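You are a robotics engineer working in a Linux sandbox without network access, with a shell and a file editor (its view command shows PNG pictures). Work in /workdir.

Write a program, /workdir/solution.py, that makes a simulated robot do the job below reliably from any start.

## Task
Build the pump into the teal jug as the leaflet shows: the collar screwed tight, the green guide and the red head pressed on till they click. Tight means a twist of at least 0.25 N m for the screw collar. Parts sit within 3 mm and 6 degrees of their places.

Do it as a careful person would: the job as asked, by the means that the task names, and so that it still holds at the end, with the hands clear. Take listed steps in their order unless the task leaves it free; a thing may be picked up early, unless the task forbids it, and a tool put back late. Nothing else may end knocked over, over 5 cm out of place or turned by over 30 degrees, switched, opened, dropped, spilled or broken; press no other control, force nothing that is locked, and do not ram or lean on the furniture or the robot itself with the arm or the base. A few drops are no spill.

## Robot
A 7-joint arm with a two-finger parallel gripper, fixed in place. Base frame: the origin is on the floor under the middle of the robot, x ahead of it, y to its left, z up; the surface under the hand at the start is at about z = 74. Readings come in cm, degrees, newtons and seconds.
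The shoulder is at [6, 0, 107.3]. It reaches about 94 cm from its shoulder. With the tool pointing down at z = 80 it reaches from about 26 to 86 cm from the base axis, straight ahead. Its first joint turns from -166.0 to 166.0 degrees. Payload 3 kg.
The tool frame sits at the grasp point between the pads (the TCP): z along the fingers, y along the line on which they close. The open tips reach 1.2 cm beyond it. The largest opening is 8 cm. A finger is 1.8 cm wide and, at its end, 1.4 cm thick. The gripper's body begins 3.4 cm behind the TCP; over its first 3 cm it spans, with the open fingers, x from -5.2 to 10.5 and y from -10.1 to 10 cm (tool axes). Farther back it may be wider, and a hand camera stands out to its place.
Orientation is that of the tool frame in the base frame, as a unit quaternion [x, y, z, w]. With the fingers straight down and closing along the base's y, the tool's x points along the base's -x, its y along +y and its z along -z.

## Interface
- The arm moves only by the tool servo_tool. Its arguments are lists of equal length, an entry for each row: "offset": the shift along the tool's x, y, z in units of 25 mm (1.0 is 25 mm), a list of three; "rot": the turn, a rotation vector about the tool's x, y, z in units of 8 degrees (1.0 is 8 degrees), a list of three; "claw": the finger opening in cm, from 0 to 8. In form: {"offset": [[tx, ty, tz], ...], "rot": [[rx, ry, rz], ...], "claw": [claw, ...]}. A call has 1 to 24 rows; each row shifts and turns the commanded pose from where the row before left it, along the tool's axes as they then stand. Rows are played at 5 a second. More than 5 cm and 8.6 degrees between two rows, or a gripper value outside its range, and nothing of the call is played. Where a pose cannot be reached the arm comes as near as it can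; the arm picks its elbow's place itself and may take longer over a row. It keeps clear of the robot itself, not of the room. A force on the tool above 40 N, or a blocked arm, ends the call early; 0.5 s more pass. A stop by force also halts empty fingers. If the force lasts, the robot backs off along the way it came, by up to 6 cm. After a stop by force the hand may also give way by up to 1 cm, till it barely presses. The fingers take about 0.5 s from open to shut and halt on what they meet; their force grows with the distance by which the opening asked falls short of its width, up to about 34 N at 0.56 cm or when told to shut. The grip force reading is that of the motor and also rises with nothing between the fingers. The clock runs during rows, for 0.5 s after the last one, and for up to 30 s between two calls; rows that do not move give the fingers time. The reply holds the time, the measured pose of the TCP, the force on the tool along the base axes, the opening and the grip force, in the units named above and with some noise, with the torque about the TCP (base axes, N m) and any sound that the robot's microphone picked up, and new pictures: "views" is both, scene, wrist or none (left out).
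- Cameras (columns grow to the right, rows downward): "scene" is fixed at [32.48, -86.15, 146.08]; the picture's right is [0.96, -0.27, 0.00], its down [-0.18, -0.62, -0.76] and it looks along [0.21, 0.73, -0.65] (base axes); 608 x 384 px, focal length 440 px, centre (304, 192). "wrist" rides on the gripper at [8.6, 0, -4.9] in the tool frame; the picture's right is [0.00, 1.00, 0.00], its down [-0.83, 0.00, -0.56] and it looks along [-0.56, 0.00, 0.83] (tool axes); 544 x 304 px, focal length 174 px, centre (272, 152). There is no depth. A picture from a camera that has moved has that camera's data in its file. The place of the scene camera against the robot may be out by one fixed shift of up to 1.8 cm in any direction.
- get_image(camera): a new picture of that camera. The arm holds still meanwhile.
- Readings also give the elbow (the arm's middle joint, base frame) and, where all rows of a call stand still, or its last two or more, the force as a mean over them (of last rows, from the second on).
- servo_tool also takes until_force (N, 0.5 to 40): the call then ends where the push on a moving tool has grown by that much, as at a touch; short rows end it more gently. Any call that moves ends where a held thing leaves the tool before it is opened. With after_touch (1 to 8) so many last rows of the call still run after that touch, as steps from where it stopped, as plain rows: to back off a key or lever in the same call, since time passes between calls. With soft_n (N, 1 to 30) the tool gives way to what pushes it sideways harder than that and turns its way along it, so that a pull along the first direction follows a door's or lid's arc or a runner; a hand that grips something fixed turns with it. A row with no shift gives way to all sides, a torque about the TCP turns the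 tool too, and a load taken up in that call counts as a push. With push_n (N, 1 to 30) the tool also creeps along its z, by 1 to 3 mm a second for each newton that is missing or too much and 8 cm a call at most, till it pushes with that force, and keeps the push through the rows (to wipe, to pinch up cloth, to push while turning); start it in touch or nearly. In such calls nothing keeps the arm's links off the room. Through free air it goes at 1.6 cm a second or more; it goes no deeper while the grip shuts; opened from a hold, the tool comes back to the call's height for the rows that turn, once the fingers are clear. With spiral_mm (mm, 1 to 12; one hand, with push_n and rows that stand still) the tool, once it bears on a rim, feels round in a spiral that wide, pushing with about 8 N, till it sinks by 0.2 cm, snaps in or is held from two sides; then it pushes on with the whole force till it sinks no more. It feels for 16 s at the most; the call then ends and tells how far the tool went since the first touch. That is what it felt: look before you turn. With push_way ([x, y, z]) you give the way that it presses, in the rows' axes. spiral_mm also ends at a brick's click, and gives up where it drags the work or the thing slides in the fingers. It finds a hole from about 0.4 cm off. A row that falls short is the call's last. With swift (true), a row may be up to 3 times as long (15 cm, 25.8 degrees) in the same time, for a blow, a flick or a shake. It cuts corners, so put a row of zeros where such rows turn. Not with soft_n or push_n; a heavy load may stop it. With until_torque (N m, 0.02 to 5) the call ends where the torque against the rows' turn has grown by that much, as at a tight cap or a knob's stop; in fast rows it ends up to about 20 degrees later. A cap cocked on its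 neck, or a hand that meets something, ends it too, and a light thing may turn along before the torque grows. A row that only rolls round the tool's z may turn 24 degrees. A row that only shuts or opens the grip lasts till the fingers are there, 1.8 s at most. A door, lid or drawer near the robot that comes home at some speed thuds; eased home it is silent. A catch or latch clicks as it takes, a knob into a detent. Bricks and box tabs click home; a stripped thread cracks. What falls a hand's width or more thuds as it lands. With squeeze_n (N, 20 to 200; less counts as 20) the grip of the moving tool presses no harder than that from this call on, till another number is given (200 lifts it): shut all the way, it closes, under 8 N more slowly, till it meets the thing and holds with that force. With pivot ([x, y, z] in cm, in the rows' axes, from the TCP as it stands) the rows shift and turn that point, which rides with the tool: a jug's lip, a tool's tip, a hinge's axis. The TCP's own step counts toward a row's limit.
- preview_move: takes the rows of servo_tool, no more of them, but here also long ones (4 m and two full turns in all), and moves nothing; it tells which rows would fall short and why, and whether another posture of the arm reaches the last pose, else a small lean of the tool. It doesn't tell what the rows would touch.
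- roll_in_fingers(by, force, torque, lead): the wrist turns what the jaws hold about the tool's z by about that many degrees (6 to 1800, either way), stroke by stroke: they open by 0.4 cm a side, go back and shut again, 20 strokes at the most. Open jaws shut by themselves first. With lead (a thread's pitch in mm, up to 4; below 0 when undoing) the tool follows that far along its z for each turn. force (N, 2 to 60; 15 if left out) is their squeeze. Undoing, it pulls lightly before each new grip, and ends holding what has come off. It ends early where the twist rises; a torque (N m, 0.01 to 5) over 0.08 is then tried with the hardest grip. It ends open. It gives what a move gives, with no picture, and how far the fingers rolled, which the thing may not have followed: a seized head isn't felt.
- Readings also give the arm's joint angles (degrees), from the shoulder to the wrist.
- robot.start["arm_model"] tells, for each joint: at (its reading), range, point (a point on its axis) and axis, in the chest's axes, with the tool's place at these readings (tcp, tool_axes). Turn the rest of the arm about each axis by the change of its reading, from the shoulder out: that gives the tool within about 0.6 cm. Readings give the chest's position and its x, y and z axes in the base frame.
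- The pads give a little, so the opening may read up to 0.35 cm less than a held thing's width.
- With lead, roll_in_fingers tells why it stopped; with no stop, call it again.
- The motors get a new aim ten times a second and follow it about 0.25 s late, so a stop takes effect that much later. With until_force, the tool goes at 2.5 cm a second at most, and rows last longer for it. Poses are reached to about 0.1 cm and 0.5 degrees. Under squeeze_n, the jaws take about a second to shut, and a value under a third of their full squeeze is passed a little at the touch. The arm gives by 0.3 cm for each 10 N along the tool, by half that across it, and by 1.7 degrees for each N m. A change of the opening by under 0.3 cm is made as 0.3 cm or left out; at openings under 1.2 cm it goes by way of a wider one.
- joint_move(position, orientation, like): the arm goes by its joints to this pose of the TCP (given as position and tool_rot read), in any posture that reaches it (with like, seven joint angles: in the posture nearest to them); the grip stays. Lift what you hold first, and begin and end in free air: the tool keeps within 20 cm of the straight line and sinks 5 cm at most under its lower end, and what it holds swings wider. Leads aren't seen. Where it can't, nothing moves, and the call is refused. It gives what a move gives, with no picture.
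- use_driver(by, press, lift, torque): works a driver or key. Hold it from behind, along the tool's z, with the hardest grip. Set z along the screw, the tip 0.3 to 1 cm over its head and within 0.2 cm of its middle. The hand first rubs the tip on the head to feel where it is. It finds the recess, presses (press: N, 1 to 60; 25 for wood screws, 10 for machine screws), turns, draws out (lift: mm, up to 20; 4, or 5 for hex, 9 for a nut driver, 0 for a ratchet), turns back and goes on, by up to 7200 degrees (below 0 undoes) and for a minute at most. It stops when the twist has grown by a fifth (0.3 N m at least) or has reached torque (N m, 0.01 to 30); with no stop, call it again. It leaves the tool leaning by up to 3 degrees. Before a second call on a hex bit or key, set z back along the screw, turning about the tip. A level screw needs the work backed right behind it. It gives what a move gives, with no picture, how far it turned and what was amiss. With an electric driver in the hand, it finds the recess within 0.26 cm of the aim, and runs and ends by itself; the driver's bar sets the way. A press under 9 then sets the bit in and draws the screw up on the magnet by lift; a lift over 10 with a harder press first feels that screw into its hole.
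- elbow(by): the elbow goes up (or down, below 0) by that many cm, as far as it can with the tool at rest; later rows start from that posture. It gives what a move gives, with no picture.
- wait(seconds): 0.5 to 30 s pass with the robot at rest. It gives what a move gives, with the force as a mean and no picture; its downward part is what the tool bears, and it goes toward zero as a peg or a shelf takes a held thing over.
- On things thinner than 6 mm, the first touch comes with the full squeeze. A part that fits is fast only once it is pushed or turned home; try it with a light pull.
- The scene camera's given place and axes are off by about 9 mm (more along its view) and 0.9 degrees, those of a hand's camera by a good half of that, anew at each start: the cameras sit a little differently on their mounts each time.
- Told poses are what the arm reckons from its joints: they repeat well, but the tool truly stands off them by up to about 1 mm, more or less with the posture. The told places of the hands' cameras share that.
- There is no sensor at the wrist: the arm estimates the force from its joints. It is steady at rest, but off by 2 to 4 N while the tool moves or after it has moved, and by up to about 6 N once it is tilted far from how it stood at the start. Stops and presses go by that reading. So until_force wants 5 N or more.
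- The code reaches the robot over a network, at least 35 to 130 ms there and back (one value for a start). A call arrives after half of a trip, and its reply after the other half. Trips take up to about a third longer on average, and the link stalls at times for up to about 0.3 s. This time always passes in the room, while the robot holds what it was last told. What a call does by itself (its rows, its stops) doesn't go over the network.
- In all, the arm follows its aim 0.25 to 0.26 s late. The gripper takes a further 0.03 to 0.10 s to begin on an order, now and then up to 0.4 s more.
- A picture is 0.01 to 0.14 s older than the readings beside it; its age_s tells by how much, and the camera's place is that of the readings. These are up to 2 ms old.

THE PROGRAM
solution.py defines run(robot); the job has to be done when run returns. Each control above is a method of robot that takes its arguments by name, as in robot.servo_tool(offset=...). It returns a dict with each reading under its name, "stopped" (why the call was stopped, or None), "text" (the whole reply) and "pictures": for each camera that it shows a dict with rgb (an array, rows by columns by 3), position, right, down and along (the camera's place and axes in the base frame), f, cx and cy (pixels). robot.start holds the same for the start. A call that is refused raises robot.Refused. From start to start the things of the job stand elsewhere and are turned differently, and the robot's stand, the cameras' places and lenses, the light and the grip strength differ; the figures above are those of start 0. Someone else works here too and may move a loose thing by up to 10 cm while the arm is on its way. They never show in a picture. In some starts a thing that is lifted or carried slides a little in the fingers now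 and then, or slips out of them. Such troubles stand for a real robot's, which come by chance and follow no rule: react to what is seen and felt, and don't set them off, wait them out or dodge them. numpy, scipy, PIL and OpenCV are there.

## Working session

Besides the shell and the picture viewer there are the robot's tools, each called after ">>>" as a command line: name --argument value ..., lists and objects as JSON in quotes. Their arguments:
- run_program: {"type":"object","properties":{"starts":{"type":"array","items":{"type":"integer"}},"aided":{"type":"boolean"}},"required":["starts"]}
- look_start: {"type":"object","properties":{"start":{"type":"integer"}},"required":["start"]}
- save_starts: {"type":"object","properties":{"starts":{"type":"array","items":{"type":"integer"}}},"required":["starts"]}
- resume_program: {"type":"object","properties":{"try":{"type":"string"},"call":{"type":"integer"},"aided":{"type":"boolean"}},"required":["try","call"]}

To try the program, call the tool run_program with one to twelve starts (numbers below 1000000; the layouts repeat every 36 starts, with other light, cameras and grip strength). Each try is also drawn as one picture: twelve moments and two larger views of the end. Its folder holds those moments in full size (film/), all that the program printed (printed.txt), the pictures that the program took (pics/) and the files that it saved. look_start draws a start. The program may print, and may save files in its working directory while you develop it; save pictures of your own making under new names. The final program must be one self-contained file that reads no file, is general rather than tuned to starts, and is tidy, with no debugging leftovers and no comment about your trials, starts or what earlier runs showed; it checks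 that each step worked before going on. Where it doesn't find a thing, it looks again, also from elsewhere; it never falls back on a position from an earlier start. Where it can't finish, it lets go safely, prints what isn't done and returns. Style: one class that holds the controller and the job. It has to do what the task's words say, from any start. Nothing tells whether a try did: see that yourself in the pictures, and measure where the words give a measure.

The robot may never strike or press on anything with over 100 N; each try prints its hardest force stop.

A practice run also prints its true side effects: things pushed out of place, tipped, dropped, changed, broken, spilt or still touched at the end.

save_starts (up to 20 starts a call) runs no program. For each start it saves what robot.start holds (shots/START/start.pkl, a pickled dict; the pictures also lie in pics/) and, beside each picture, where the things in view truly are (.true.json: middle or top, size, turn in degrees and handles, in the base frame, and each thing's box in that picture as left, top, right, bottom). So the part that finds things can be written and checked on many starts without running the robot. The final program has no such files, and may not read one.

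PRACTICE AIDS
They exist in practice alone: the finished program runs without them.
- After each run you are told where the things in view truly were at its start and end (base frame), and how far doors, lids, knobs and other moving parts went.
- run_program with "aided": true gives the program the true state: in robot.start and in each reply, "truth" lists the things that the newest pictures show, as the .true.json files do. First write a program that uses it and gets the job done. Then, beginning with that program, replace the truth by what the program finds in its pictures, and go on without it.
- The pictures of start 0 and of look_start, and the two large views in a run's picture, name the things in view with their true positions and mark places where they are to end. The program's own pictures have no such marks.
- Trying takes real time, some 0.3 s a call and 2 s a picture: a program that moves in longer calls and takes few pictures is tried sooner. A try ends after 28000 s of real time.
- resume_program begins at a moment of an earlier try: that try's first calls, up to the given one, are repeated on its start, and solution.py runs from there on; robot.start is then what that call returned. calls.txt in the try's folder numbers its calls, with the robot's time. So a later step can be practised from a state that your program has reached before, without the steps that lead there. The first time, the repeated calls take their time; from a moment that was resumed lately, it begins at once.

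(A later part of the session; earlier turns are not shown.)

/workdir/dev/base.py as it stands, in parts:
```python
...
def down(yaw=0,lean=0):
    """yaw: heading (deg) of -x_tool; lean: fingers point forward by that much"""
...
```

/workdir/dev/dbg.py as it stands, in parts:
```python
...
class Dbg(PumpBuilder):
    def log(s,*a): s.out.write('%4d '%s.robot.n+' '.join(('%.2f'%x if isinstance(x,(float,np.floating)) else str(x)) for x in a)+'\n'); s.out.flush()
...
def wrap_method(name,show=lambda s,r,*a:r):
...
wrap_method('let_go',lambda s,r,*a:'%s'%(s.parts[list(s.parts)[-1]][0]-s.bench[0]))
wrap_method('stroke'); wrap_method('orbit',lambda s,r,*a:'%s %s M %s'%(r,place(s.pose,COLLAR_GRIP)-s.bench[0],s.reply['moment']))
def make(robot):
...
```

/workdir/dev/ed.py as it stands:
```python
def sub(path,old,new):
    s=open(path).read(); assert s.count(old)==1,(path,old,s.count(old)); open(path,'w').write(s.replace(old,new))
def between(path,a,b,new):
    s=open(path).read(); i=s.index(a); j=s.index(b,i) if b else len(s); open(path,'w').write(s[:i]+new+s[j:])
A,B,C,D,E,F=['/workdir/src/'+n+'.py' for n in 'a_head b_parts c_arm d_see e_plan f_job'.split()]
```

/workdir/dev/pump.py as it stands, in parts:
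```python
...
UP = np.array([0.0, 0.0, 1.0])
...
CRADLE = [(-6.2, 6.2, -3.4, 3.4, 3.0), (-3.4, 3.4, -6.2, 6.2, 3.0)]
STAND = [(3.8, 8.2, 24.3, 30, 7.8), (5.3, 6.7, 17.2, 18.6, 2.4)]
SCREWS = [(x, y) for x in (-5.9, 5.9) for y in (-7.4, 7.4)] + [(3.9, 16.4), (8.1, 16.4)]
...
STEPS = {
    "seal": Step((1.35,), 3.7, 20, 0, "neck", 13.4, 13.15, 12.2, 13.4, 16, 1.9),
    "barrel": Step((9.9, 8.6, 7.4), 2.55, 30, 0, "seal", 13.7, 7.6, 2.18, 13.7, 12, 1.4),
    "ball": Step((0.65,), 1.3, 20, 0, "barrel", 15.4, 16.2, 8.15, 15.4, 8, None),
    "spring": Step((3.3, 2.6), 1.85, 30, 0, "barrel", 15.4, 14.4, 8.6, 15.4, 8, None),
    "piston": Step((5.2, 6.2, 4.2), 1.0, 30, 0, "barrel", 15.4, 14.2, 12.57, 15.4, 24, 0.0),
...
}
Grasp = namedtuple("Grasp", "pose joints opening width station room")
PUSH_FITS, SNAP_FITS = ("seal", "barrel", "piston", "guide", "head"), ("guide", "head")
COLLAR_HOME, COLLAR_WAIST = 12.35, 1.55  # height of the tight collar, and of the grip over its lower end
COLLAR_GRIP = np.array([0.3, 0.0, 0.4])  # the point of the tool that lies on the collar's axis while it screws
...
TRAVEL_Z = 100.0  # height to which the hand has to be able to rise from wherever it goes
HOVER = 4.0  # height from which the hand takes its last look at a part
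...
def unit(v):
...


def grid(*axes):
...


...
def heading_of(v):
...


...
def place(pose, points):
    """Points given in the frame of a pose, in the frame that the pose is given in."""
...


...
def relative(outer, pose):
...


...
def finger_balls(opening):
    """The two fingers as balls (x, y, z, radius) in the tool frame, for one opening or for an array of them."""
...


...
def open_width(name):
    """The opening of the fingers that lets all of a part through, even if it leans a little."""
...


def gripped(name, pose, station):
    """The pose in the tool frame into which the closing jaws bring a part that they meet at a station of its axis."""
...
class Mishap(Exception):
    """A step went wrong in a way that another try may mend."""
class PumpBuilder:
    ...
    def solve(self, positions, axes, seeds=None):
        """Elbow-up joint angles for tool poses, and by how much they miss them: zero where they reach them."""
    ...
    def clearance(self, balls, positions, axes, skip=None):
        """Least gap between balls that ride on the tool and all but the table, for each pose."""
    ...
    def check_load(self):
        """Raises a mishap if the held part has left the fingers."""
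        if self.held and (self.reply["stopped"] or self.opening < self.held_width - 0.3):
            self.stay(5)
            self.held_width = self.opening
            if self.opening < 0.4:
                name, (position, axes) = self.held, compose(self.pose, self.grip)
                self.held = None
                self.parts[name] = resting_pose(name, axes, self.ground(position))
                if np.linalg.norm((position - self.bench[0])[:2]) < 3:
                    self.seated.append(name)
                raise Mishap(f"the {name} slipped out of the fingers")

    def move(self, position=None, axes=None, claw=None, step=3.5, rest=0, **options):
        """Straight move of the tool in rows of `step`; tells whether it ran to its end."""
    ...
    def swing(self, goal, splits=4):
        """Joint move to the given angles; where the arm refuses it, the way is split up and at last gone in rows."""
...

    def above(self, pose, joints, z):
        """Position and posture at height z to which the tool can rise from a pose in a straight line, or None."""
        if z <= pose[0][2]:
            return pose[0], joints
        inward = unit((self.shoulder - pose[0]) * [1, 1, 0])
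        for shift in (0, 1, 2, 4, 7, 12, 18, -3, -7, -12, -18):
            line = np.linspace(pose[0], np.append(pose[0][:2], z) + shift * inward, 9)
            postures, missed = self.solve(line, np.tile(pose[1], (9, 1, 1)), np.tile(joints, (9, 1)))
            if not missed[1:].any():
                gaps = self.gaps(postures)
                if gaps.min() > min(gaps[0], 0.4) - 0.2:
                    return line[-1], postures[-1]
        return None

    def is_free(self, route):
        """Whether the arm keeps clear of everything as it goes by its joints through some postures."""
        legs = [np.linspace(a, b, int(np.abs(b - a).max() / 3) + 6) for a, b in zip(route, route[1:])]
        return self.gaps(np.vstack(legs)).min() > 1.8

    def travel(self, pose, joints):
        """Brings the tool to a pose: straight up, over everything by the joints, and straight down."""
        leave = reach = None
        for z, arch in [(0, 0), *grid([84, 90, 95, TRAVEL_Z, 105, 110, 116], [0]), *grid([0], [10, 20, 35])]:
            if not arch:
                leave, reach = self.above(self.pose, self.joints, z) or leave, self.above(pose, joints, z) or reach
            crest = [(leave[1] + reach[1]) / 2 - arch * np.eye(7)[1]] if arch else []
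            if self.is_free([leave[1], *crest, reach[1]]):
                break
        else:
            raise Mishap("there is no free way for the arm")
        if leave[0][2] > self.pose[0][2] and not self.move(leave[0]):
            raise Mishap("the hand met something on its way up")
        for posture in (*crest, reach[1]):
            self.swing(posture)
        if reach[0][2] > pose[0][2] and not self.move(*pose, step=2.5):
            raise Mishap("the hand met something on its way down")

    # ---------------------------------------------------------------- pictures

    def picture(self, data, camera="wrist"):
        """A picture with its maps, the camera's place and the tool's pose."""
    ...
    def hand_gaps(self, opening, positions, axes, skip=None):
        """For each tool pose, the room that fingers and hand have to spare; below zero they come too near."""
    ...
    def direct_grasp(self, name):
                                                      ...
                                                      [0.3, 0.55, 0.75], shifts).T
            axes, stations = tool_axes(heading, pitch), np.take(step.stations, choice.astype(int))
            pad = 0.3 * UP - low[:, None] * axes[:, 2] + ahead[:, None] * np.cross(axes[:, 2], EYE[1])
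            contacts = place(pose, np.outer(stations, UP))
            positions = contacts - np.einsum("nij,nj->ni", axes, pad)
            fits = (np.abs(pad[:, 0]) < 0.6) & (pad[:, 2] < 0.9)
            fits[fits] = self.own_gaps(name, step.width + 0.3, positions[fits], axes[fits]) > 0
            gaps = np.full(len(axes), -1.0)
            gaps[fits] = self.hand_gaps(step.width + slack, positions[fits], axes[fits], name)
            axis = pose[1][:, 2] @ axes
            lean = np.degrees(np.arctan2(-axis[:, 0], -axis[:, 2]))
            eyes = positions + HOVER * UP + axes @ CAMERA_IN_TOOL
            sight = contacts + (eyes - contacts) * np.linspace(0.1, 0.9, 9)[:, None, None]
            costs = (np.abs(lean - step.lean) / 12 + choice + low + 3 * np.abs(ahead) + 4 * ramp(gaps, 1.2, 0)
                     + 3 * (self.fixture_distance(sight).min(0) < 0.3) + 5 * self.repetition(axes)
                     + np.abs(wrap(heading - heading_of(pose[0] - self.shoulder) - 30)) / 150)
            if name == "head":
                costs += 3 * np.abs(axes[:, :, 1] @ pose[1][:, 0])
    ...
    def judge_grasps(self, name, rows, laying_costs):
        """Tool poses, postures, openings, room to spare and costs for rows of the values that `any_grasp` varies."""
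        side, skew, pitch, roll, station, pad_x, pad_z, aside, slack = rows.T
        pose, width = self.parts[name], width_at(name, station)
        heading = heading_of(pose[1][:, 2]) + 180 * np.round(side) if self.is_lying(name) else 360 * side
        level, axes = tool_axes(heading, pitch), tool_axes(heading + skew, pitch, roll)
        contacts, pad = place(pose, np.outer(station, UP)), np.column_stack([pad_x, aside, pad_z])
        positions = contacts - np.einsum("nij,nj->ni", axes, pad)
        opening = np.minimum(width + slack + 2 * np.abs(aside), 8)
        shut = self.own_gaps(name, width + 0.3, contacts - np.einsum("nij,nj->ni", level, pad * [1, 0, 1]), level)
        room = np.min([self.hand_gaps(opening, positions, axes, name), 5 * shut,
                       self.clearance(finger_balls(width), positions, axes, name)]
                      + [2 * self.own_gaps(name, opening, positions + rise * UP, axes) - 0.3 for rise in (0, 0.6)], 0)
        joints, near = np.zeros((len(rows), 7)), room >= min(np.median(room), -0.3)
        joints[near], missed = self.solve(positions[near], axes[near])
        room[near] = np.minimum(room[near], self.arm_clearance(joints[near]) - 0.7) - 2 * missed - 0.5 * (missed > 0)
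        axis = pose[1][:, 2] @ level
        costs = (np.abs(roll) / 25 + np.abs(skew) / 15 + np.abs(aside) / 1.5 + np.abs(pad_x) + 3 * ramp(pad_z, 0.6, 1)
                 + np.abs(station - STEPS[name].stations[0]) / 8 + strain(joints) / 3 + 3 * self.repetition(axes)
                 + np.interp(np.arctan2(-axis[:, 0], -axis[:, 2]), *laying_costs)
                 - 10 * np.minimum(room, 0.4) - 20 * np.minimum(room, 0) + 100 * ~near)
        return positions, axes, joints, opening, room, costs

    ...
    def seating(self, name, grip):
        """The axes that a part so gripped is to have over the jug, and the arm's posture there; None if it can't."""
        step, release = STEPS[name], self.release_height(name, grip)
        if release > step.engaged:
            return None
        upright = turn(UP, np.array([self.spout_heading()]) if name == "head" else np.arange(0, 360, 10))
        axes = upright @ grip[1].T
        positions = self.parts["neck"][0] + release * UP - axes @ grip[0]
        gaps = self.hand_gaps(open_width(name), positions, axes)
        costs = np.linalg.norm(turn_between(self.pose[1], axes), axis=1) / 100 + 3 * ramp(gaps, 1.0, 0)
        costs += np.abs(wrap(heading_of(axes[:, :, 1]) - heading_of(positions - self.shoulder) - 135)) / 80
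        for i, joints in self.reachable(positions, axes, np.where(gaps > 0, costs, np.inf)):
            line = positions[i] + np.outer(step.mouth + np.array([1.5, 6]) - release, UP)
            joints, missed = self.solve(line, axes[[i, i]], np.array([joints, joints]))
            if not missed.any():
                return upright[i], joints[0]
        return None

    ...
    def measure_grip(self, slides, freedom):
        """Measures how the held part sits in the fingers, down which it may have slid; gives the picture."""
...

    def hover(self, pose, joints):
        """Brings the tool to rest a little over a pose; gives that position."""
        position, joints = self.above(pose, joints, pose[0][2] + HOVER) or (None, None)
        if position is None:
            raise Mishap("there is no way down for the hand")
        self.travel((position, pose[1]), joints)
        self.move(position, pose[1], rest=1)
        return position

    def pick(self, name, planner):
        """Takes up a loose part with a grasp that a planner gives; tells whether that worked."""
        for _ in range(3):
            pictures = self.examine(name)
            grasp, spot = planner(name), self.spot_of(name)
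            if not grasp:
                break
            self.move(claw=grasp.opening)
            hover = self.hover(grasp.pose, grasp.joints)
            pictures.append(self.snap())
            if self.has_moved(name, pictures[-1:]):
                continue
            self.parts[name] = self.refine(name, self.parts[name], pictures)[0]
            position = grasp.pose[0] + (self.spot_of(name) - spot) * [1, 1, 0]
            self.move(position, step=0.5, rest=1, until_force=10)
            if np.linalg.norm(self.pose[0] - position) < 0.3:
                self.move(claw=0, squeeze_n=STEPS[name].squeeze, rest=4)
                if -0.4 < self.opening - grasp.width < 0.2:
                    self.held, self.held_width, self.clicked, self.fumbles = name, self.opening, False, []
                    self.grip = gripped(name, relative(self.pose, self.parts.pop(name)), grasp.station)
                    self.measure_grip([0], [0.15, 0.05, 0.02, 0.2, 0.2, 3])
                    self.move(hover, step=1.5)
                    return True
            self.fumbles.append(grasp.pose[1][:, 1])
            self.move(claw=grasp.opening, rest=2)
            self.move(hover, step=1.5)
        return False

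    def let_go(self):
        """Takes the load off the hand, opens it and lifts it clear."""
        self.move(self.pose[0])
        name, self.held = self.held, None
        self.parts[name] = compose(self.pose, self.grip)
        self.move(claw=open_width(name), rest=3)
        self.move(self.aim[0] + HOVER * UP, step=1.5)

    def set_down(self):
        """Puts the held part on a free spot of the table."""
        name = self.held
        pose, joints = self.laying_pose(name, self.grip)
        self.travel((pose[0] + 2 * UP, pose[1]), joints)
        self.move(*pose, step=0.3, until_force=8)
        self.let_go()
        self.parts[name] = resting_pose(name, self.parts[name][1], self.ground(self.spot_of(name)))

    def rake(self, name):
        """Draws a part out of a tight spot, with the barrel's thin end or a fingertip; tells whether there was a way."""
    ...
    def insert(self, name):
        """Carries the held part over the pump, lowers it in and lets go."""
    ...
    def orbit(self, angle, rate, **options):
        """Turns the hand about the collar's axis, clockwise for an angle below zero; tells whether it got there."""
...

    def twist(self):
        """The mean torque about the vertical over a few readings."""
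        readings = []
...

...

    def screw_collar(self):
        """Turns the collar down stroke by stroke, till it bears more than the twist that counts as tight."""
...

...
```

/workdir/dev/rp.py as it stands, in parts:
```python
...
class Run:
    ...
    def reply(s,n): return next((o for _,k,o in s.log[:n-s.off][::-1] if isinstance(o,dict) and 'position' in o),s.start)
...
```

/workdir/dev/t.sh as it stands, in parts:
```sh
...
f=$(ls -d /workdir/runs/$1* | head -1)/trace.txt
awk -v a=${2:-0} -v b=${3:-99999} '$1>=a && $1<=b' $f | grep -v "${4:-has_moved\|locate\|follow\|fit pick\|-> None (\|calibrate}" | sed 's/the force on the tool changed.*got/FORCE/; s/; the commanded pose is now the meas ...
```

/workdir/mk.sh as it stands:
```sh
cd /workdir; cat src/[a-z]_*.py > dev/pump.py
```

View /workdir/dev/m.png

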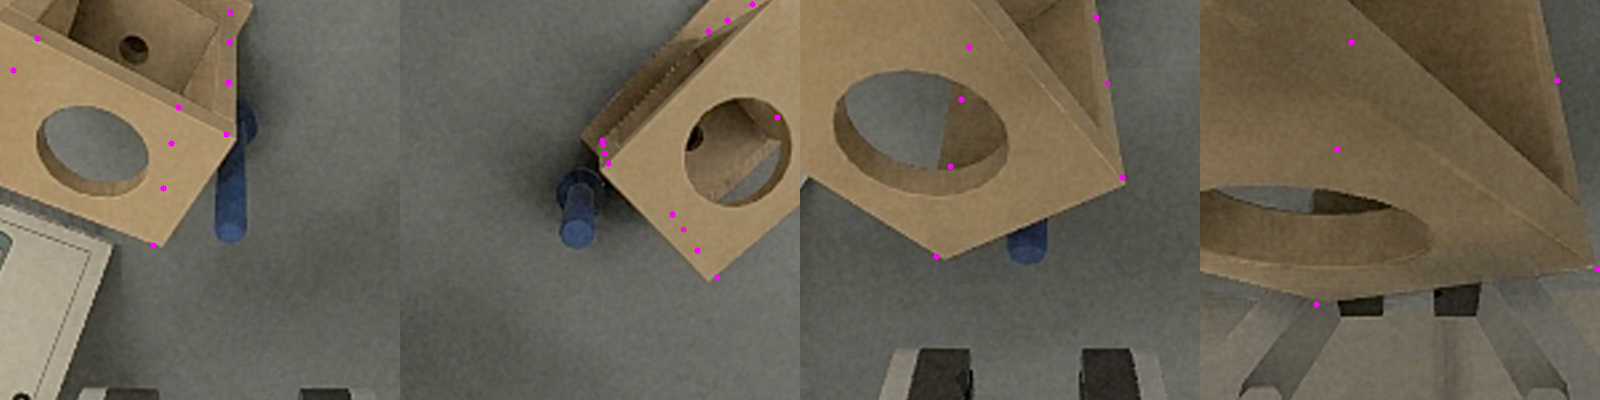

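```bash
cd /workdir/dev; export OMP_NUM_THREADS=1; grep " stroke \|stroke_range" ../runs/035_start11/trace.txt | sed 's/np.float64//g; s/\(\.[0-9][0-9]\)[0-9]*/\1/g' | awk '{printf "%s:%s%s ", $1,$5,$6} END{print ""}'; cat > q16.py <<'EOF'
from rp import *
R=Run(sys.argv[1])
for i in range(int(sys.argv[2]),int(sys.argv[3])):
    n,k,o=R.log[i-1]
    if 'position' in o:
        ax=Rotation.from_quat(o['tool_rot']).as_matrix()
        print(i,n[:5],len(k.get('claw',[])),k.get('claw',[''])[0],'h %.1f'%(heading_of(ax[:,1])-90),'F',np.array(o['wrist_force']),'M',np.array(o['moment']),'op',o['opening'],'g',o['grip_force'],(o['stopped'] or '')[:30])
EOF
python q16.py 035_start11 351 398; for s in 12 17 25 4 18 6 14 20 23 24; do grep " stroke " ../runs/035_start$s/trace.txt | sed 's/np.float64//g; s/\(\.[0-9][0-9]\)[0-9]*/\1/g' | tail -4| awk '{printf "%s:%s%s ", $1,$5,$6} END{print ""}'; done
```

```text
295:220.0,array([ 305:((13.01),0.0) 315:((12.83),0.0) 325:((12.66),0.0) 346:((12.40),(-0.01)) 366:(12.35,(0.31)) 384:(12.35,(0.18)) 402:(12.35,(0.22)) 420:(12.35,(0.01)) 438:(12.35,(0.15)) 456:(12.35,(0.01)) 476:(12.35,(0.34)) 496:(12.35,(-0.06)) 514:(12.35,(0.27)) 527:220.0,array([ 547:(12.35,(0.38)) 
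351 servo 2 6.0 h -225.0 F [ 1.3 -1.2  0.6] M [ 0.37  0.05 -0.18] op 5.98 g 0.1 
352 servo 5 0.0 h -225.1 F [ 2.  -0.6  0.7] M [ 0.33  0.   -0.16] op 4.62 g 31.2 
353 servo 11 0.0 h 65.5 F [0.7 0.5 7. ] M [ 0.12 -0.01 -0.15] op 4.62 g 30.7 
354 servo 11 0.0 h 53.5 F [ 1.6 -2.1 -0.6] M [ 0.25  0.19 -0.11] op 4.55 g 28.4 stopped in row 4: the torque g
355 servo 4 0.0 h 49.9 F [-0.1  0.2 -0.3] M [0.11 0.12 0.41] op 4.58 g 29.4 
356 wait 0  h 49.5 F [ 0.5  0.  -0.5] M [0.31 0.35 0.14] op 4.58 g 29.6 
357 wait 0  h 49.1 F [ 0.1  0.1 -1.1] M [-0.02  0.05  0.12] op 4.58 g 30.6 
358 wait 0  h 49.1 F [ 0.5 -0.4 -0.2] M [ 0.53  0.43 -0.09] op 4.58 g 29.4 
359 wait 0  h 48.9 F [ 0.1 -0.4  0.6] M [0.51 0.43 0.08] op 4.58 g 29.8 
360 wait 0  h 49.0 F [-0.1 -0.2  0. ] M [0.4  0.29 0.14] op 4.58 g 30.0 
361 servo 4 6.0 h 48.4 F [ 0.   0.4 -1.2] M [ 0.08  0.03 -0.23] op 5.98 g 0.0 
362 wait 0  h 48.4 F [ 0.   0.4 -1.2] M [ 0.06  0.03 -0.23] op 5.98 g 0.0 
363 wait 0  h 48.4 F [ 0.1  0.4 -1.1] M [ 0.07  0.03 -0.23] op 5.98 g 0.1 
364 wait 0  h 48.4 F [ 0.1  0.3 -1.1] M [ 0.08  0.02 -0.23] op 5.98 g 0.0 
365 wait 0  h 48.4 F [ 0.2  0.3 -1.1] M [ 0.09  0.04 -0.24] op 5.98 g 0.0 
366 wait 0  h 48.4 F [ 0.1  0.4 -1. ] M [ 0.09  0.02 -0.24] op 5.98 g 0.1 
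367 servo 1 6.0 h 48.4 F [ 0.2  0.5 -1.4] M [ 0.01  0.01 -0.33] op 5.98 g 0.0 
368 servo 11 6.0 h -225.1 F [ 1.1 -1.5 -0.1] M [ 0.33 -0.07 -0.08] op 5.98 g 0.1 
369 servo 1 6.0 h -225.1 F [ 1.2 -1.3 -0.2] M [ 0.3  -0.06 -0.09] op 5.98 g 0.2 
370 servo 2 6.0 h -225.1 F [ 1.2 -1.5 -0.3] M [ 0.31  0.03 -0.08] op 5.98 g 0.0 
371 servo 5 0.0 h -225.0 F [ 1.6 -1.3 -0.5] M [ 0.13  0.19 -0.22] op 4.65 g 31.4 
372 servo 11 0.0 h -225.6 F [ 1.4  0.5 -0.6] M [ 0.09  0.08 -0.12] op 4.65 g 32.9 stopped in row 2: the torque g
373 servo 4 0.0 h -229.4 F [ 0.5 -5.   0.3] M [0.26 0.05 0.36] op 4.65 g 32.7 
374 wait 0  h -229.7 F [ 2.2 -4.9 -0.4] M [ 0.22 -0.19  0.16] op 4.65 g 32.5 
375 wait 0  h -229.9 F [ 0.6 -5.   0.9] M [0.26 0.08 0.14] op 4.65 g 32.6 
376 wait 0  h -230.0 F [ 0.4 -4.9  1.7] M [ 0.09  0.3  -0.11] op 4.65 g 32.3 
377 wait 0  h -230.0 F [ 0.9 -5.6 -0.2] M [ 0.41 -0.4   0.28] op 4.65 g 32.3 
378 wait 0  h -230.1 F [ 2.1 -4.   0.7] M [-0.02  0.4  -0.25] op 4.65 g 32.1 
379 servo 4 6.0 h -230.6 F [ 0.7 -0.9 -0.1] M [ 0.27 -0.06 -0.13] op 5.98 g 0.0 
380 wait 0  h -230.6 F [ 0.7 -0.8 -0.1] M [ 0.27 -0.05 -0.14] op 5.98 g 0.0 
381 wait 0  h -230.6 F [ 0.7 -0.8  0. ] M [ 0.27 -0.05 -0.14] op 5.98 g 0.0 
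382 wait 0  h -230.6 F [ 0.8 -0.8  0. ] M [ 0.26 -0.05 -0.15] op 5.98 g 0.1 
383 wait 0  h -230.6 F [ 0.7 -0.8  0. ] M [ 0.26 -0.05 -0.13] op 5.98 g 0.1 
384 wait 0  h -230.6 F [ 0.7 -0.8 -0.1] M [ 0.26 -0.06 -0.13] op 5.98 g 0.0 
385 servo 1 6.0 h -230.6 F [ 1.3 -1.  -0.4] M [ 0.36 -0.04 -0.21] op 5.98 g 0.1 
386 servo 1 6.0 h -225.2 F [ 0.8 -0.9  0.3] M [ 0.27 -0.12 -0.12] op 5.98 g 0.0 
387 servo 1 6.0 h -225.4 F [ 0.8 -0.8  0.3] M [ 0.27 -0.11 -0.13] op 5.98 g 0.0 
388 servo 2 6.0 h -224.8 F [ 0.5 -1.   0.7] M [ 0.3  -0.02 -0.06] op 5.98 g 0.1 
389 servo 5 0.0 h -224.6 F [ 0.  -0.1  1.7] M [ 0.1   0.55 -0.21] op 4.62 g 31.7 
390 servo 11 0.0 h -225.1 F [5.4 0.2 1.2] M [ 0.45 -0.31 -0.07] op 4.65 g 32.7 stopped in row 2: the torque g
391 servo 4 0.0 h -229.6 F [ 0.6 -5.4  1.4] M [0.41 0.24 0.27] op 4.65 g 33.1 
392 wait 0  h -229.7 F [ 0.7 -5.9  1. ] M [ 0.54 -0.28  0.45] op 4.65 g 33.2 
393 wait 0  h -229.7 F [ 2.  -5.1  1.6] M [ 0.23  0.41 -0.06] op 4.65 g 33.1 
394 wait 0  h -229.9 F [ 0.7 -5.6  1. ] M [0.52 0.02 0.32] op 4.65 g 32.8 
395 wait 0  h -229.9 F [ 2.9 -5.3  0.7] M [ 0.24  0.01 -0.01] op 4.65 g 33.1 
396 wait 0  h -229.9 F [ 0.5 -5.2  2.3] M [0.3  0.32 0.08] op 4.65 g 33.0 
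397 servo 4 6.0 h -229.9 F [ 1.1 -1.8  0.5] M [ 0.38  0.03 -0.07] op 5.98 g 0.1 
489:((12.59),(-0.02)) 508:((12.49),(0.34)) 526:((12.42),(0.33)) 544:(12.35,(0.48)) 
472:(12.35,(-0.00)) 491:(12.35,(0.03)) 510:(12.35,(0.0)) 528:(12.35,(0.52)) 
538:(12.35,(0.05)) 557:(12.35,(-0.02)) 575:(12.35,(0.20)) 593:(12.35,(0.53)) 
332:((12.53),(0.04)) 353:(12.35,(0.02)) 372:(12.35,(0.22)) 390:(12.35,(0.48)) 
434:((12.36),(-0.22)) 452:(12.35,(0.04)) 470:(12.35,(0.07)) 488:(12.35,(0.42)) 
322:((12.71),0.0) 343:((12.47),(0.02)) 364:(12.35,(0.0)) 384:(12.35,(0.38)) 
453:((12.51),(0.01)) 472:((12.43),(-0.07)) 491:(12.35,(0.25)) 509:(12.35,(0.38)) 
317:((12.44),(0.05)) 338:(12.35,(-0.02)) 359:(12.35,(0.16)) 379:(12.35,(0.41)) 
299:((12.83),0.0) 320:((12.62),(0.00)) 341:((12.41),(0.00)) 360:(12.35,(0.60)) 
359:((12.45),(0.01)) 378:((12.35),(-0.01)) 397:(12.35,(0.00)) 415:(12.35,(0.59)) 
```

```bash
cd /workdir/dev; export OMP_NUM_THREADS=1
cat > e4.py <<'EOF'
from ed import *
sub(A,"STAND = [(3.8, 8.2, 24.3, 30, 7.8),","STAND = [(3.6, 8.4, 24.1, 30.2, 7.9),")
sub(E,'''        positions = self.parts["neck"][0] + release * UP - axes @ grip[0]
''','''        positions = self.parts["neck"][0] + (release + 0.2) * UP - axes @ grip[0]
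''')
sub(E,'''            gaps[fits] = self.hand_gaps(step.width + slack, positions[fits], axes[fits], name)
''','''            gaps[fits] = np.minimum(self.hand_gaps(step.width + slack, positions[fits], axes[fits], name),
                                    self.clearance(finger_balls(step.width), positions[fits], axes[fits], name) - 0.1)
''')
sub(E,"self.clearance(finger_balls(width), positions, axes, name)]","self.clearance(finger_balls(width), positions, axes, name) - 0.1]")
between(C,"    def above(self, pose, joints, z):",None,'''    def above(self, pose, joints, z):
        """The straight way on which the tool can rise from a pose to the height z, or None."""
        if z <= pose[0][2]:
            return Rise(pose[0], joints, np.inf)
        inward = unit((self.shoulder - pose[0]) * [1, 1, 0])
        for shift in (0, 1, 2, 4, 7, 12, 18, -3, -7, -12, -18):
            line = np.linspace(pose[0], np.append(pose[0][:2], z) + shift * inward, 9)
            postures, missed = self.solve(line, np.tile(pose[1], (9, 1, 1)), np.tile(joints, (9, 1)))
            if not missed[1:].any():
                gaps = self.gaps(postures)
                if gaps.min() > min(gaps[0], 0.4) - 0.2:
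                    return Rise(line[-1], postures[-1], gaps.min())
        return None

    def is_free(self, route):
        """Whether the arm keeps clear of everything as it goes by its joints through some postures."""
        legs = [np.linspace(a, b, int(np.abs(b - a).max() / 3) + 6) for a, b in zip(route, route[1:])]
        return self.gaps(np.vstack(legs)).min() > 1.8

    def glide(self, position, axes=None, gap=0.0):
        """Straight move that passes things at a gap; if that is narrow, it is slow and ends at a touch."""
        if not self.move(position, axes, **({"step": 2.5} if gap > 1.2 else {"step": 0.5, "until_force": 18})):
            raise Mishap("the hand met something on its way")

    def travel(self, pose, joints):
        """Brings the tool to a pose: straight up, over everything by the joints, and straight down."""
        leave = reach = None
        for z, arch in [*grid([0, 84, 90, 95, TRAVEL_Z, 105, 110, 116], [0]), *grid([0], [10, 20, 35])]:
            if not arch:
                leave, reach = self.above(self.pose, self.joints, z) or leave, self.above(pose, joints, z) or reach
            crest = [(leave.joints + reach.joints) / 2 - arch * np.eye(7)[1]] if arch else []
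            if self.is_free([leave.joints, *crest, reach.joints]):
                break
        else:
            raise Mishap("there is no free way for the arm")
        if leave.top[2] > self.pose[0][2]:
            self.glide(leave.top, gap=leave.gap)
        for posture in (*crest, reach.joints):
            self.swing(posture)
        if reach.top[2] > pose[0][2]:
            self.glide(*pose, reach.gap)
''')
sub(A,'''Grasp = namedtuple("Grasp", "pose joints opening width station room")
''','''Grasp = namedtuple("Grasp", "pose joints opening width station room")
Rise = namedtuple("Rise", "top joints gap")
''')
between(F,"    def hover(self, pose, joints):","    def pick(",'''    def hover(self, pose, joints):
        """Brings the tool to rest a little over a pose; gives that position."""
        rise = self.above(pose, joints, pose[0][2] + HOVER)
        if not rise:
            raise Mishap("there is no way down for the hand")
        self.travel((rise.top, pose[1]), rise.joints)
        self.move(rise.top, pose[1], rest=1)
        return rise.top

''')
between(F,"            if np.linalg.norm(self.pose[0] - position) < 0.3:","    def let_go",'''            if (np.linalg.norm(self.pose[0] - position) < 0.3
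                    and self.move(claw=0, squeeze_n=STEPS[name].squeeze, rest=4)
                    and -0.4 < self.opening - grasp.width < 0.2):
                self.held, self.held_width, self.clicked, self.fumbles = name, self.opening, False, []
                self.grip = gripped(name, relative(self.pose, self.parts.pop(name)), grasp.station)
                self.measure_grip([0], [0.15, 0.05, 0.02, 0.2, 0.2, 3])
                self.glide(hover)
                return True
            self.fumbles.append(grasp.pose[1][:, 1])
            self.move(claw=grasp.opening, rest=2)
            self.glide(hover)
        return False

''')
sub(F,'''        self.move(claw=open_width(name), rest=3)
        self.move(self.aim[0] + HOVER * UP, step=1.5)
''','''        self.move(claw=open_width(name), rest=3)
        self.glide(self.aim[0] + HOVER * UP)
''')
sub(F,'''                self.let_go()
                self.seated.append(name)
                return
''','''                self.seated.append(name)
                return self.let_go()
''')
between(F,"    def twist(self):","    def screw_collar",'''    def twist(self, steps):
        """The mean torque about the vertical as the hand is urged on clockwise in small steps."""
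        readings = []
        for _ in range(steps):
            self.orbit(-1.5, 2)
            readings.append(self.reply["moment"][2])
        return np.mean(readings)

    def stroke(self, span):
        """Turns the gripped collar and lets go; gives its height and, if it may have come to a stop, its twist."""
        stopped = False
        while span > 20 and not stopped:
            angle = min(span - 15, 70)
            stopped = not self.orbit(-angle, 7, push_n=7, push_way=(-self.pose[1][2]).tolist(), until_torque=0.5)
            span -= angle
        height = place(self.pose, COLLAR_GRIP)[2] - self.bench[0][2] - COLLAR_WAIST
        if not stopped and height > COLLAR_HOME + 0.3:
            self.move(claw=6, rest=3)
            return height, 0.0
        self.orbit(-2, 2)
        loaded = self.twist(7)
        self.move(claw=6, rest=3)
        return max(height, COLLAR_HOME), loaded - self.twist(2)

''')
EOF
python e4.py; sh ../mk.sh; python - <<'EOF'
from ed import *
sub('/workdir/dev/dbg.py',"wrap_method('stroke');","wrap_method('stroke',lambda s,r,*a:'%.2f %.2f'%r);")
EOF
cat > ../solution.py <<'EOF'
import sys
sys.path.insert(0,'/workdir/dev')
from dbg import run
EOF
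python tp.py 14,24,25,8,
```

```text
14 barrel ok room 0.42 [  0.9  -0.4 -15.2  -1.3  11.7  -0.1   0.5  -0.5   1.4] 4s
24 ball ok room 0.14 [ 1.   0.  14.2  4.5  0.6 -0.2  0.9  2.6  1.2] 4s
   ring ok room 0.41 [ 0.7  0.   4.4  0.1  0.8 -0.3  0.6 -1.4  1.7] 4s
25 ball NONE room -0.12 [ 0.3  0.  22.7  7.4  0.6 -0.5  0.9  0.1  1.7] 4s
   ring NONE room -1.22 [  0.6   0.  -27.2 -14.3   0.8   0.1   0.9   0.    1.5] 3s
8 collar ok room 0.06 [  0.7   0.  -19.   -6.5   1.5  -0.2   0.6  -0.    1.8] 4s
```

>>> run_program --starts '[8,11,14,27,29,30,32,34,35]' --aided true

```text
start 8: the program ran to its end; ended at 982 s after 612 calls; force stops 0; side effects: none; picture: runs/036_start8/film.png
truly, at the start (base frame, cm): neck seal middle [61.0, 40.0, 74.7], turned 155.0 degrees; pump barrel middle [41.0, 45.7, 75.3], turned 80.0 degrees; valve ball middle [29.5, 58.2, 74.6], turned 104.0 degrees; pump spring middle [30.8, 69.2, 76.0], turned -31.0 degrees; pump piston middle [37.7, 61.3, 77.5], turned 45.0 degrees; dose ring middle [70.5, 52.7, 74.6], turned 140.0 degrees; screw collar middle [66.0, 60.1, 75.0], turned 51.0 degrees; stem guide middle [77.1, 22.5, 74.8], turned -134.0 degrees; pump head middle [67.6, 34.9, 75.2], turned -124.0 degrees; teal quart jug middle [54.3, 54.3, 81.0], turned -45.0 degrees
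truly, at the end (base frame, cm): pump barrel middle [54.3, 54.2, 82.8], turned -158.0 degrees; dose ring middle [54.3, 54.2, 91.0], turned 149.0 degrees; screw collar middle [54.3, 54.3, 87.4], turned 129.0 degrees; stem guide middle [54.3, 54.2, 89.5], turned -94.0 degrees; pump head middle [55.7, 52.7, 93.7], turned -50.0 degrees; teal quart jug middle [54.3, 54.3, 81.0], turned -50.0 degrees; pump leaflet middle [81.4, 69.1, 87.3], turned -41.0 degrees
  REFUSED joint_move it found no way there; nothing moved
the ring slipped out of the fingers; trying again
the pump is built
real 1401 s
calls 612

start 11: the program ran to its end; ended at 747 s after 480 calls; force stops 0; side effects: none; picture: runs/036_start11/film.png
truly, at the start (base frame, cm): neck seal middle [63.9, 22.1, 74.7], turned -123.0 degrees; pump barrel middle [74.5, 45.6, 75.3], turned 98.0 degrees; pump spring middle [82.7, 6.4, 76.0], turned 129.0 degrees; pump piston middle [77.3, 32.2, 77.5], turned -139.0 degrees; dose ring middle [55.0, 7.3, 74.6], turned 19.0 degrees; screw collar middle [44.2, -15.7, 75.0], turned -143.0 degrees; stem guide middle [79.6, -10.3, 74.8], turned 15.0 degrees; pump head middle [68.3, -14.9, 75.2], turned 54.0 degrees; teal quart jug middle [66.8, 5.0, 81.0], turned -90.0 degrees
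truly, at the end (base frame, cm): dose ring middle [66.9, 5.0, 91.0], turned 69.0 degrees; screw collar middle [66.8, 5.0, 87.4], turned 93.0 degrees; stem guide middle [66.9, 5.0, 89.5], turned 44.0 degrees; pump head middle [66.7, 2.9, 93.7], turned -96.0 degrees; teal quart jug middle [66.8, 5.0, 81.0], turned -95.0 degrees; pump leaflet middle [97.4, -3.6, 87.3], turned -96.0 degrees
the pump is built
real 1203 s
calls 480

start 14: the program ran to its end; ended at 931 s after 571 calls; force stops 0; side effects: none; picture: runs/036_start14/film.png
truly, at the start (base frame, cm): neck seal middle [38.6, 41.7, 74.7], turned 29.0 degrees; pump barrel middle [55.8, 62.0, 75.3], turned -54.0 degrees; pump spring middle [36.3, 51.8, 76.0], turned 109.0 degrees; pump piston middle [43.5, 74.7, 77.5], turned 165.0 degrees; dose ring middle [70.4, 37.5, 74.6], turned -19.0 degrees; screw collar middle [51.8, 39.9, 75.0], turned 123.0 degrees; stem guide middle [74.5, 29.8, 74.8], turned 28.0 degrees; pump head middle [59.8, 18.0, 75.2], turned -88.0 degrees; teal quart jug middle [61.4, 47.2, 81.0], turned -45.0 degrees
truly, at the end (base frame, cm): dose ring middle [61.5, 47.3, 91.0], turned -29.0 degrees; screw collar middle [61.4, 47.2, 87.4], turned -78.0 degrees; stem guide middle [61.5, 47.2, 89.5], turned 56.0 degrees; pump head middle [62.8, 45.7, 93.7], turned -49.0 degrees; teal quart jug middle [61.4, 47.2, 81.0], turned -50.0 degrees; pump leaflet middle [73.4, 72.4, 87.3], turned -46.0 degrees
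the pump is built
real 1449 s
calls 571

start 27: the program ran to its end; ended at 800 s after 505 calls; force stops 1, the hardest at 40 N; side effects: none; picture: runs/036_start27/film.png
truly, at the start (base frame, cm): neck seal middle [23.7, 48.0, 74.7], turned -159.0 degrees; pump barrel middle [32.7, 58.7, 75.3], turned -126.0 degrees; valve ball middle [46.0, 36.3, 74.6], turned 64.0 degrees; pump spring middle [16.4, 52.3, 76.0], turned 137.0 degrees; pump piston middle [40.0, 53.5, 77.5], turned 57.0 degrees; dose ring middle [62.8, 24.8, 74.6], turned 84.0 degrees; screw collar middle [52.5, 20.0, 75.0], turned 168.0 degrees; stem guide middle [47.6, 29.2, 74.8], turned -161.0 degrees; pump head middle [37.2, 40.5, 75.2], turned -82.0 degrees; teal quart jug middle [47.2, 47.2, 81.0], turned -45.0 degrees
truly, at the end (base frame, cm): pump barrel middle [47.3, 47.3, 82.8], turned 41.0 degrees; dose ring middle [47.3, 47.3, 91.0], turned 124.0 degrees; screw collar middle [47.2, 47.2, 87.4], turned -86.0 degrees; stem guide middle [47.3, 47.3, 89.5], turned -140.0 degrees; pump head middle [48.6, 45.7, 93.7], turned -50.0 degrees; teal quart jug middle [47.2, 47.2, 81.0], turned -50.0 degrees; pump leaflet middle [66.4, 54.7, 87.3], turned -46.0 degrees
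  REFUSED joint_move it found no way there; nothing moved
the spring slipped out of the fingers; trying again
the pump is built
real 1284 s
calls 505

start 29: the program ran to its end; ended at 751 s after 496 calls; force stops 1, the hardest at 40 N; side effects: none; picture: runs/036_start29/film.png
truly, at the start (base frame, cm): neck seal middle [40.4, 14.2, 74.7], turned 147.0 degrees; pump barrel middle [76.0, 0.5, 75.3], turned -12.0 degrees; pump spring middle [60.9, 18.7, 76.0], turned 167.0 degrees; pump piston middle [46.8, 26.5, 77.5], turned -7.0 degrees; dose ring middle [48.5, 6.0, 74.6], turned -127.0 degrees; screw collar middle [56.6, -16.0, 75.0], turned 166.0 degrees; stem guide middle [64.9, -22.2, 74.8], turned -57.0 degrees; pump head middle [57.0, -31.1, 75.2], turned -100.0 degrees; teal quart jug middle [61.8, 0.0, 81.0], turned -90.0 degrees
truly, at the end (base frame, cm): pump barrel middle [61.9, 0.0, 82.8], turned 63.0 degrees; dose ring middle [61.9, 0.0, 91.0], turned -107.0 degrees; screw collar middle [61.8, 0.0, 87.4], turned 104.0 degrees; stem guide middle [61.9, 0.0, 89.5], turned -28.0 degrees; pump head middle [61.7, -2.1, 93.7], turned -95.0 degrees; teal quart jug middle [61.8, 0.0, 81.0], turned -95.0 degrees; pump leaflet middle [90.3, 1.4, 87.3], turned -93.0 degrees
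the pump is built
real 1155 s
calls 496

start 30: the program ran to its end; ended at 801 s after 490 calls; force stops 0; side effects: none; picture: runs/036_start30/film.png
truly, at the start (base frame, cm): neck seal middle [54.3, 58.7, 74.7], turned -150.0 degrees; pump barrel middle [18.2, 52.3, 75.3], turned 140.0 degrees; valve ball middle [61.3, 50.6, 74.6], turned -27.0 degrees; pump spring middle [41.6, 36.5, 76.0], turned 154.0 degrees; pump piston middle [25.1, 44.6, 77.5], turned -160.0 degrees; dose ring middle [43.7, 65.3, 74.6], turned -100.0 degrees; screw collar middle [47.0, 27.3, 75.0], turned 46.0 degrees; stem guide middle [67.8, 38.7, 74.8], turned -140.0 degrees; pump head middle [55.8, 41.6, 75.2], turned 36.0 degrees
truly, at the end (base frame, cm): pump barrel middle [43.8, 50.8, 82.8], turned -127.0 degrees; dose ring middle [43.8, 50.8, 91.0], turned -60.0 degrees; screw collar middle [43.7, 50.8, 87.4], turned -69.0 degrees; stem guide middle [43.8, 50.8, 89.5], turned -134.0 degrees; pump head middle [45.1, 49.2, 93.7], turned -50.0 degrees; teal quart jug middle [43.7, 50.8, 81.0], turned -50.0 degrees; pump leaflet middle [68.0, 70.7, 87.3], turned -39.0 degrees
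the guide slipped out of the fingers; trying again
the guide slipped out of the fingers; trying again
the pump is built
real 1211 s
calls 490

start 32: the program ran to its end; ended at 814 s after 501 calls; force stops 0; side effects: none; picture: runs/036_start32/film.png
truly, at the start (base frame, cm): neck seal middle [59.2, 44.4, 74.7], turned 136.0 degrees; pump barrel middle [55.6, 31.8, 75.3], turned 170.0 degrees; valve ball middle [48.4, 26.5, 74.6], turned -144.0 degrees; pump spring middle [45.5, 43.7, 76.0], turned 161.0 degrees; pump piston middle [48.6, 10.1, 77.5], turned 98.0 degrees; dose ring middle [71.5, 2.9, 74.6], turned -167.0 degrees; screw collar middle [58.4, 19.6, 75.0], turned -19.0 degrees; stem guide middle [49.5, -12.1, 74.8], turned 178.0 degrees; pump head middle [43.7, -3.8, 75.2], turned 3.0 degrees; teal quart jug middle [61.8, 5.0, 81.0], turned -90.0 degrees
truly, at the end (base frame, cm): pump barrel middle [61.9, 5.0, 82.8], turned 92.0 degrees; dose ring middle [61.9, 5.0, 91.0], turned -125.0 degrees; screw collar middle [61.8, 5.0, 87.4], turned 137.0 degrees; stem guide middle [61.9, 5.0, 89.5], turned -132.0 degrees; pump head middle [61.7, 3.0, 93.7], turned -95.0 degrees; teal quart jug middle [61.8, 5.0, 81.0], turned -95.0 degrees; pump leaflet middle [90.0, 15.6, 87.3], turned -96.0 degrees
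the pump is built
real 1346 s
calls 501

start 34: the program ran to its end; ended at 776 s after 485 calls; force stops 1, the hardest at 40 N; side effects: none; picture: runs/036_start34/film.png
truly, at the start (base frame, cm): neck seal middle [35.0, 28.4, 74.7], turned -17.0 degrees; pump barrel middle [75.7, 27.0, 75.3], turned -2.0 degrees; pump spring middle [43.4, 48.3, 76.0], turned -78.0 degrees; pump piston middle [70.2, 13.7, 77.5], turned -165.0 degrees; dose ring middle [65.9, -5.0, 74.6], turned 48.0 degrees; screw collar middle [68.5, -19.0, 75.0], turned 67.0 degrees; stem guide middle [48.5, -14.7, 74.8], turned -146.0 degrees; pump head middle [49.0, 11.7, 75.2], turned -150.0 degrees; teal quart jug middle [61.8, 15.0, 81.0], turned -90.0 degrees
truly, at the end (base frame, cm): pump barrel middle [61.9, 15.0, 82.8], turned -3.0 degrees; dose ring middle [61.9, 15.0, 91.0], turned 78.0 degrees; screw collar middle [61.8, 15.0, 87.4], turned 12.0 degrees; stem guide middle [61.9, 15.0, 89.5], turned -96.0 degrees; pump head middle [61.7, 13.0, 93.7], turned -95.0 degrees; teal quart jug middle [61.8, 15.0, 81.0], turned -95.0 degrees; pump leaflet middle [92.5, 12.5, 87.3], turned -82.0 degrees
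the pump is built
real 1225 s
calls 485

start 35: the program ran to its end; ended at 856 s after 553 calls; force stops 1, the hardest at 40 N; side effects: none; picture: runs/036_start35/film.png
truly, at the start (base frame, cm): neck seal middle [17.8, 59.9, 74.7], turned -71.0 degrees; pump barrel middle [22.9, 78.3, 75.3], turned -128.0 degrees; valve ball middle [30.3, 58.3, 74.6], turned -35.0 degrees; pump spring middle [32.4, 72.0, 76.0], turned 95.0 degrees; pump piston middle [8.8, 74.1, 77.5], turned -86.0 degrees; dose ring middle [39.3, 45.7, 74.6], turned -42.0 degrees; screw collar middle [27.7, 64.4, 75.0], turned -93.0 degrees; stem guide middle [58.5, 47.9, 74.8], turned -125.0 degrees; pump head middle [55.4, 38.2, 75.2], turned -99.0 degrees; teal quart jug middle [43.7, 57.8, 81.0], turned -45.0 degrees
truly, at the end (base frame, cm): pump barrel middle [43.8, 57.8, 82.8], turned 44.0 degrees; dose ring middle [43.8, 57.8, 91.0], turned -21.0 degrees; screw collar middle [43.7, 57.8, 87.4], turned 84.0 degrees; stem guide middle [43.8, 57.8, 89.5], turned -94.0 degrees; pump head middle [45.1, 56.2, 93.7], turned -50.0 degrees; teal quart jug middle [43.7, 57.8, 81.0], turned -50.0 degrees; pump leaflet middle [66.2, 74.3, 87.3], turned -41.0 degrees
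the pump is built
real 1424 s
calls 553
```

```bash
cd /workdir/dev; for s in 8 11 14 27 29 30 32 34 35; do grep " stroke " ../runs/036_start$s/trace.txt | tail -5| awk '{printf "%s:%s/%s ", $1,$5,$6} END{print ""}'; done; grep -B3 "passed its limit" ../runs/036_*/trace.txt | cut -c1-200 | grep "limit" ; for s in 27 29 34 35; do grep -A3 "passed its limit" ../runs/036_start$s/trace.txt | grep "press_home"; done; awk 'length>120{print FILENAME": "FNR": "length}' ../src/*.py; python -m pyflakes pump.py 2>&1 | head; grep -n "last_find\|last_any" ../src/*.py | cut -c1-80
```

```text
394:12.75/0.00 402:12.71/0.00 420:12.60/-0.04 438:12.59/-0.02 455:12.48/0.84 
287:13.21/0.00 297:13.00/0.00 307:12.81/0.00 327:12.59/-0.05 346:12.43/0.69 
370:12.74/0.00 388:12.61/0.00 406:12.53/-0.08 424:12.37/0.18 441:12.35/1.02 
305:12.91/0.00 315:12.70/0.00 335:12.44/0.03 355:12.35/0.17 373:12.35/0.65 
302:12.95/0.00 312:12.74/0.00 332:12.53/0.04 352:12.37/-0.06 371:12.35/0.83 
257:12.96/0.00 267:12.80/0.00 287:12.61/0.11 307:12.41/0.14 327:12.35/0.43 
294:13.12/0.00 304:12.91/0.00 314:12.76/0.00 334:12.53/-0.19 353:12.43/0.61 
287:13.10/0.00 297:12.87/0.00 317:12.62/0.06 337:12.51/0.04 356:12.45/0.86 
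359:12.53/-0.00 376:12.55/0.14 393:12.51/0.04 410:12.47/0.04 427:12.43/0.44 
../runs/036_start27/trace.txt:  90    | stopped in row 4: the force on the tool passed its limit at 40 N (the readings are from after the stop); the commanded pose is now the measured one z 14.96 F [ 
../runs/036_start29/trace.txt:  68    | stopped in row 6: the force on the tool passed its limit at 40 N (the readings are from after the stop); the commanded pose is now the measured one z 14.96 F [ 
../runs/036_start34/trace.txt: 273    | stopped in row 23: the force on the tool passed its limit at 40 N (the readings are from after the stop); the commanded pose is now the measured one z 15.27 F [
../runs/036_start35/trace.txt:  66    | stopped in row 5: the force on the tool passed its limit at 40 N (the readings are from after the stop); the commanded pose is now the measured one z 14.95 F [-
  92 press_home seal -> None (0.0s)
  70 press_home seal -> None (0.0s)
  68 press_home seal -> None (0.0s)
../src/c_arm.py: 203: 123
../src/d_see.py: 117: 127
../src/d_see.py: 188: 125
../src/e_plan.py: 18: 125
../src/e_plan.py: 144: 121
../src/f_job.py: 159: 121
../src/f_job.py: 198: 121
python3.13: No module named pyflakes
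../src/d_see.py:198:        self.last_find = best
../src/e_plan.py:106:        self.last_any = (rows[costs.argmin()], room[costs.a
```

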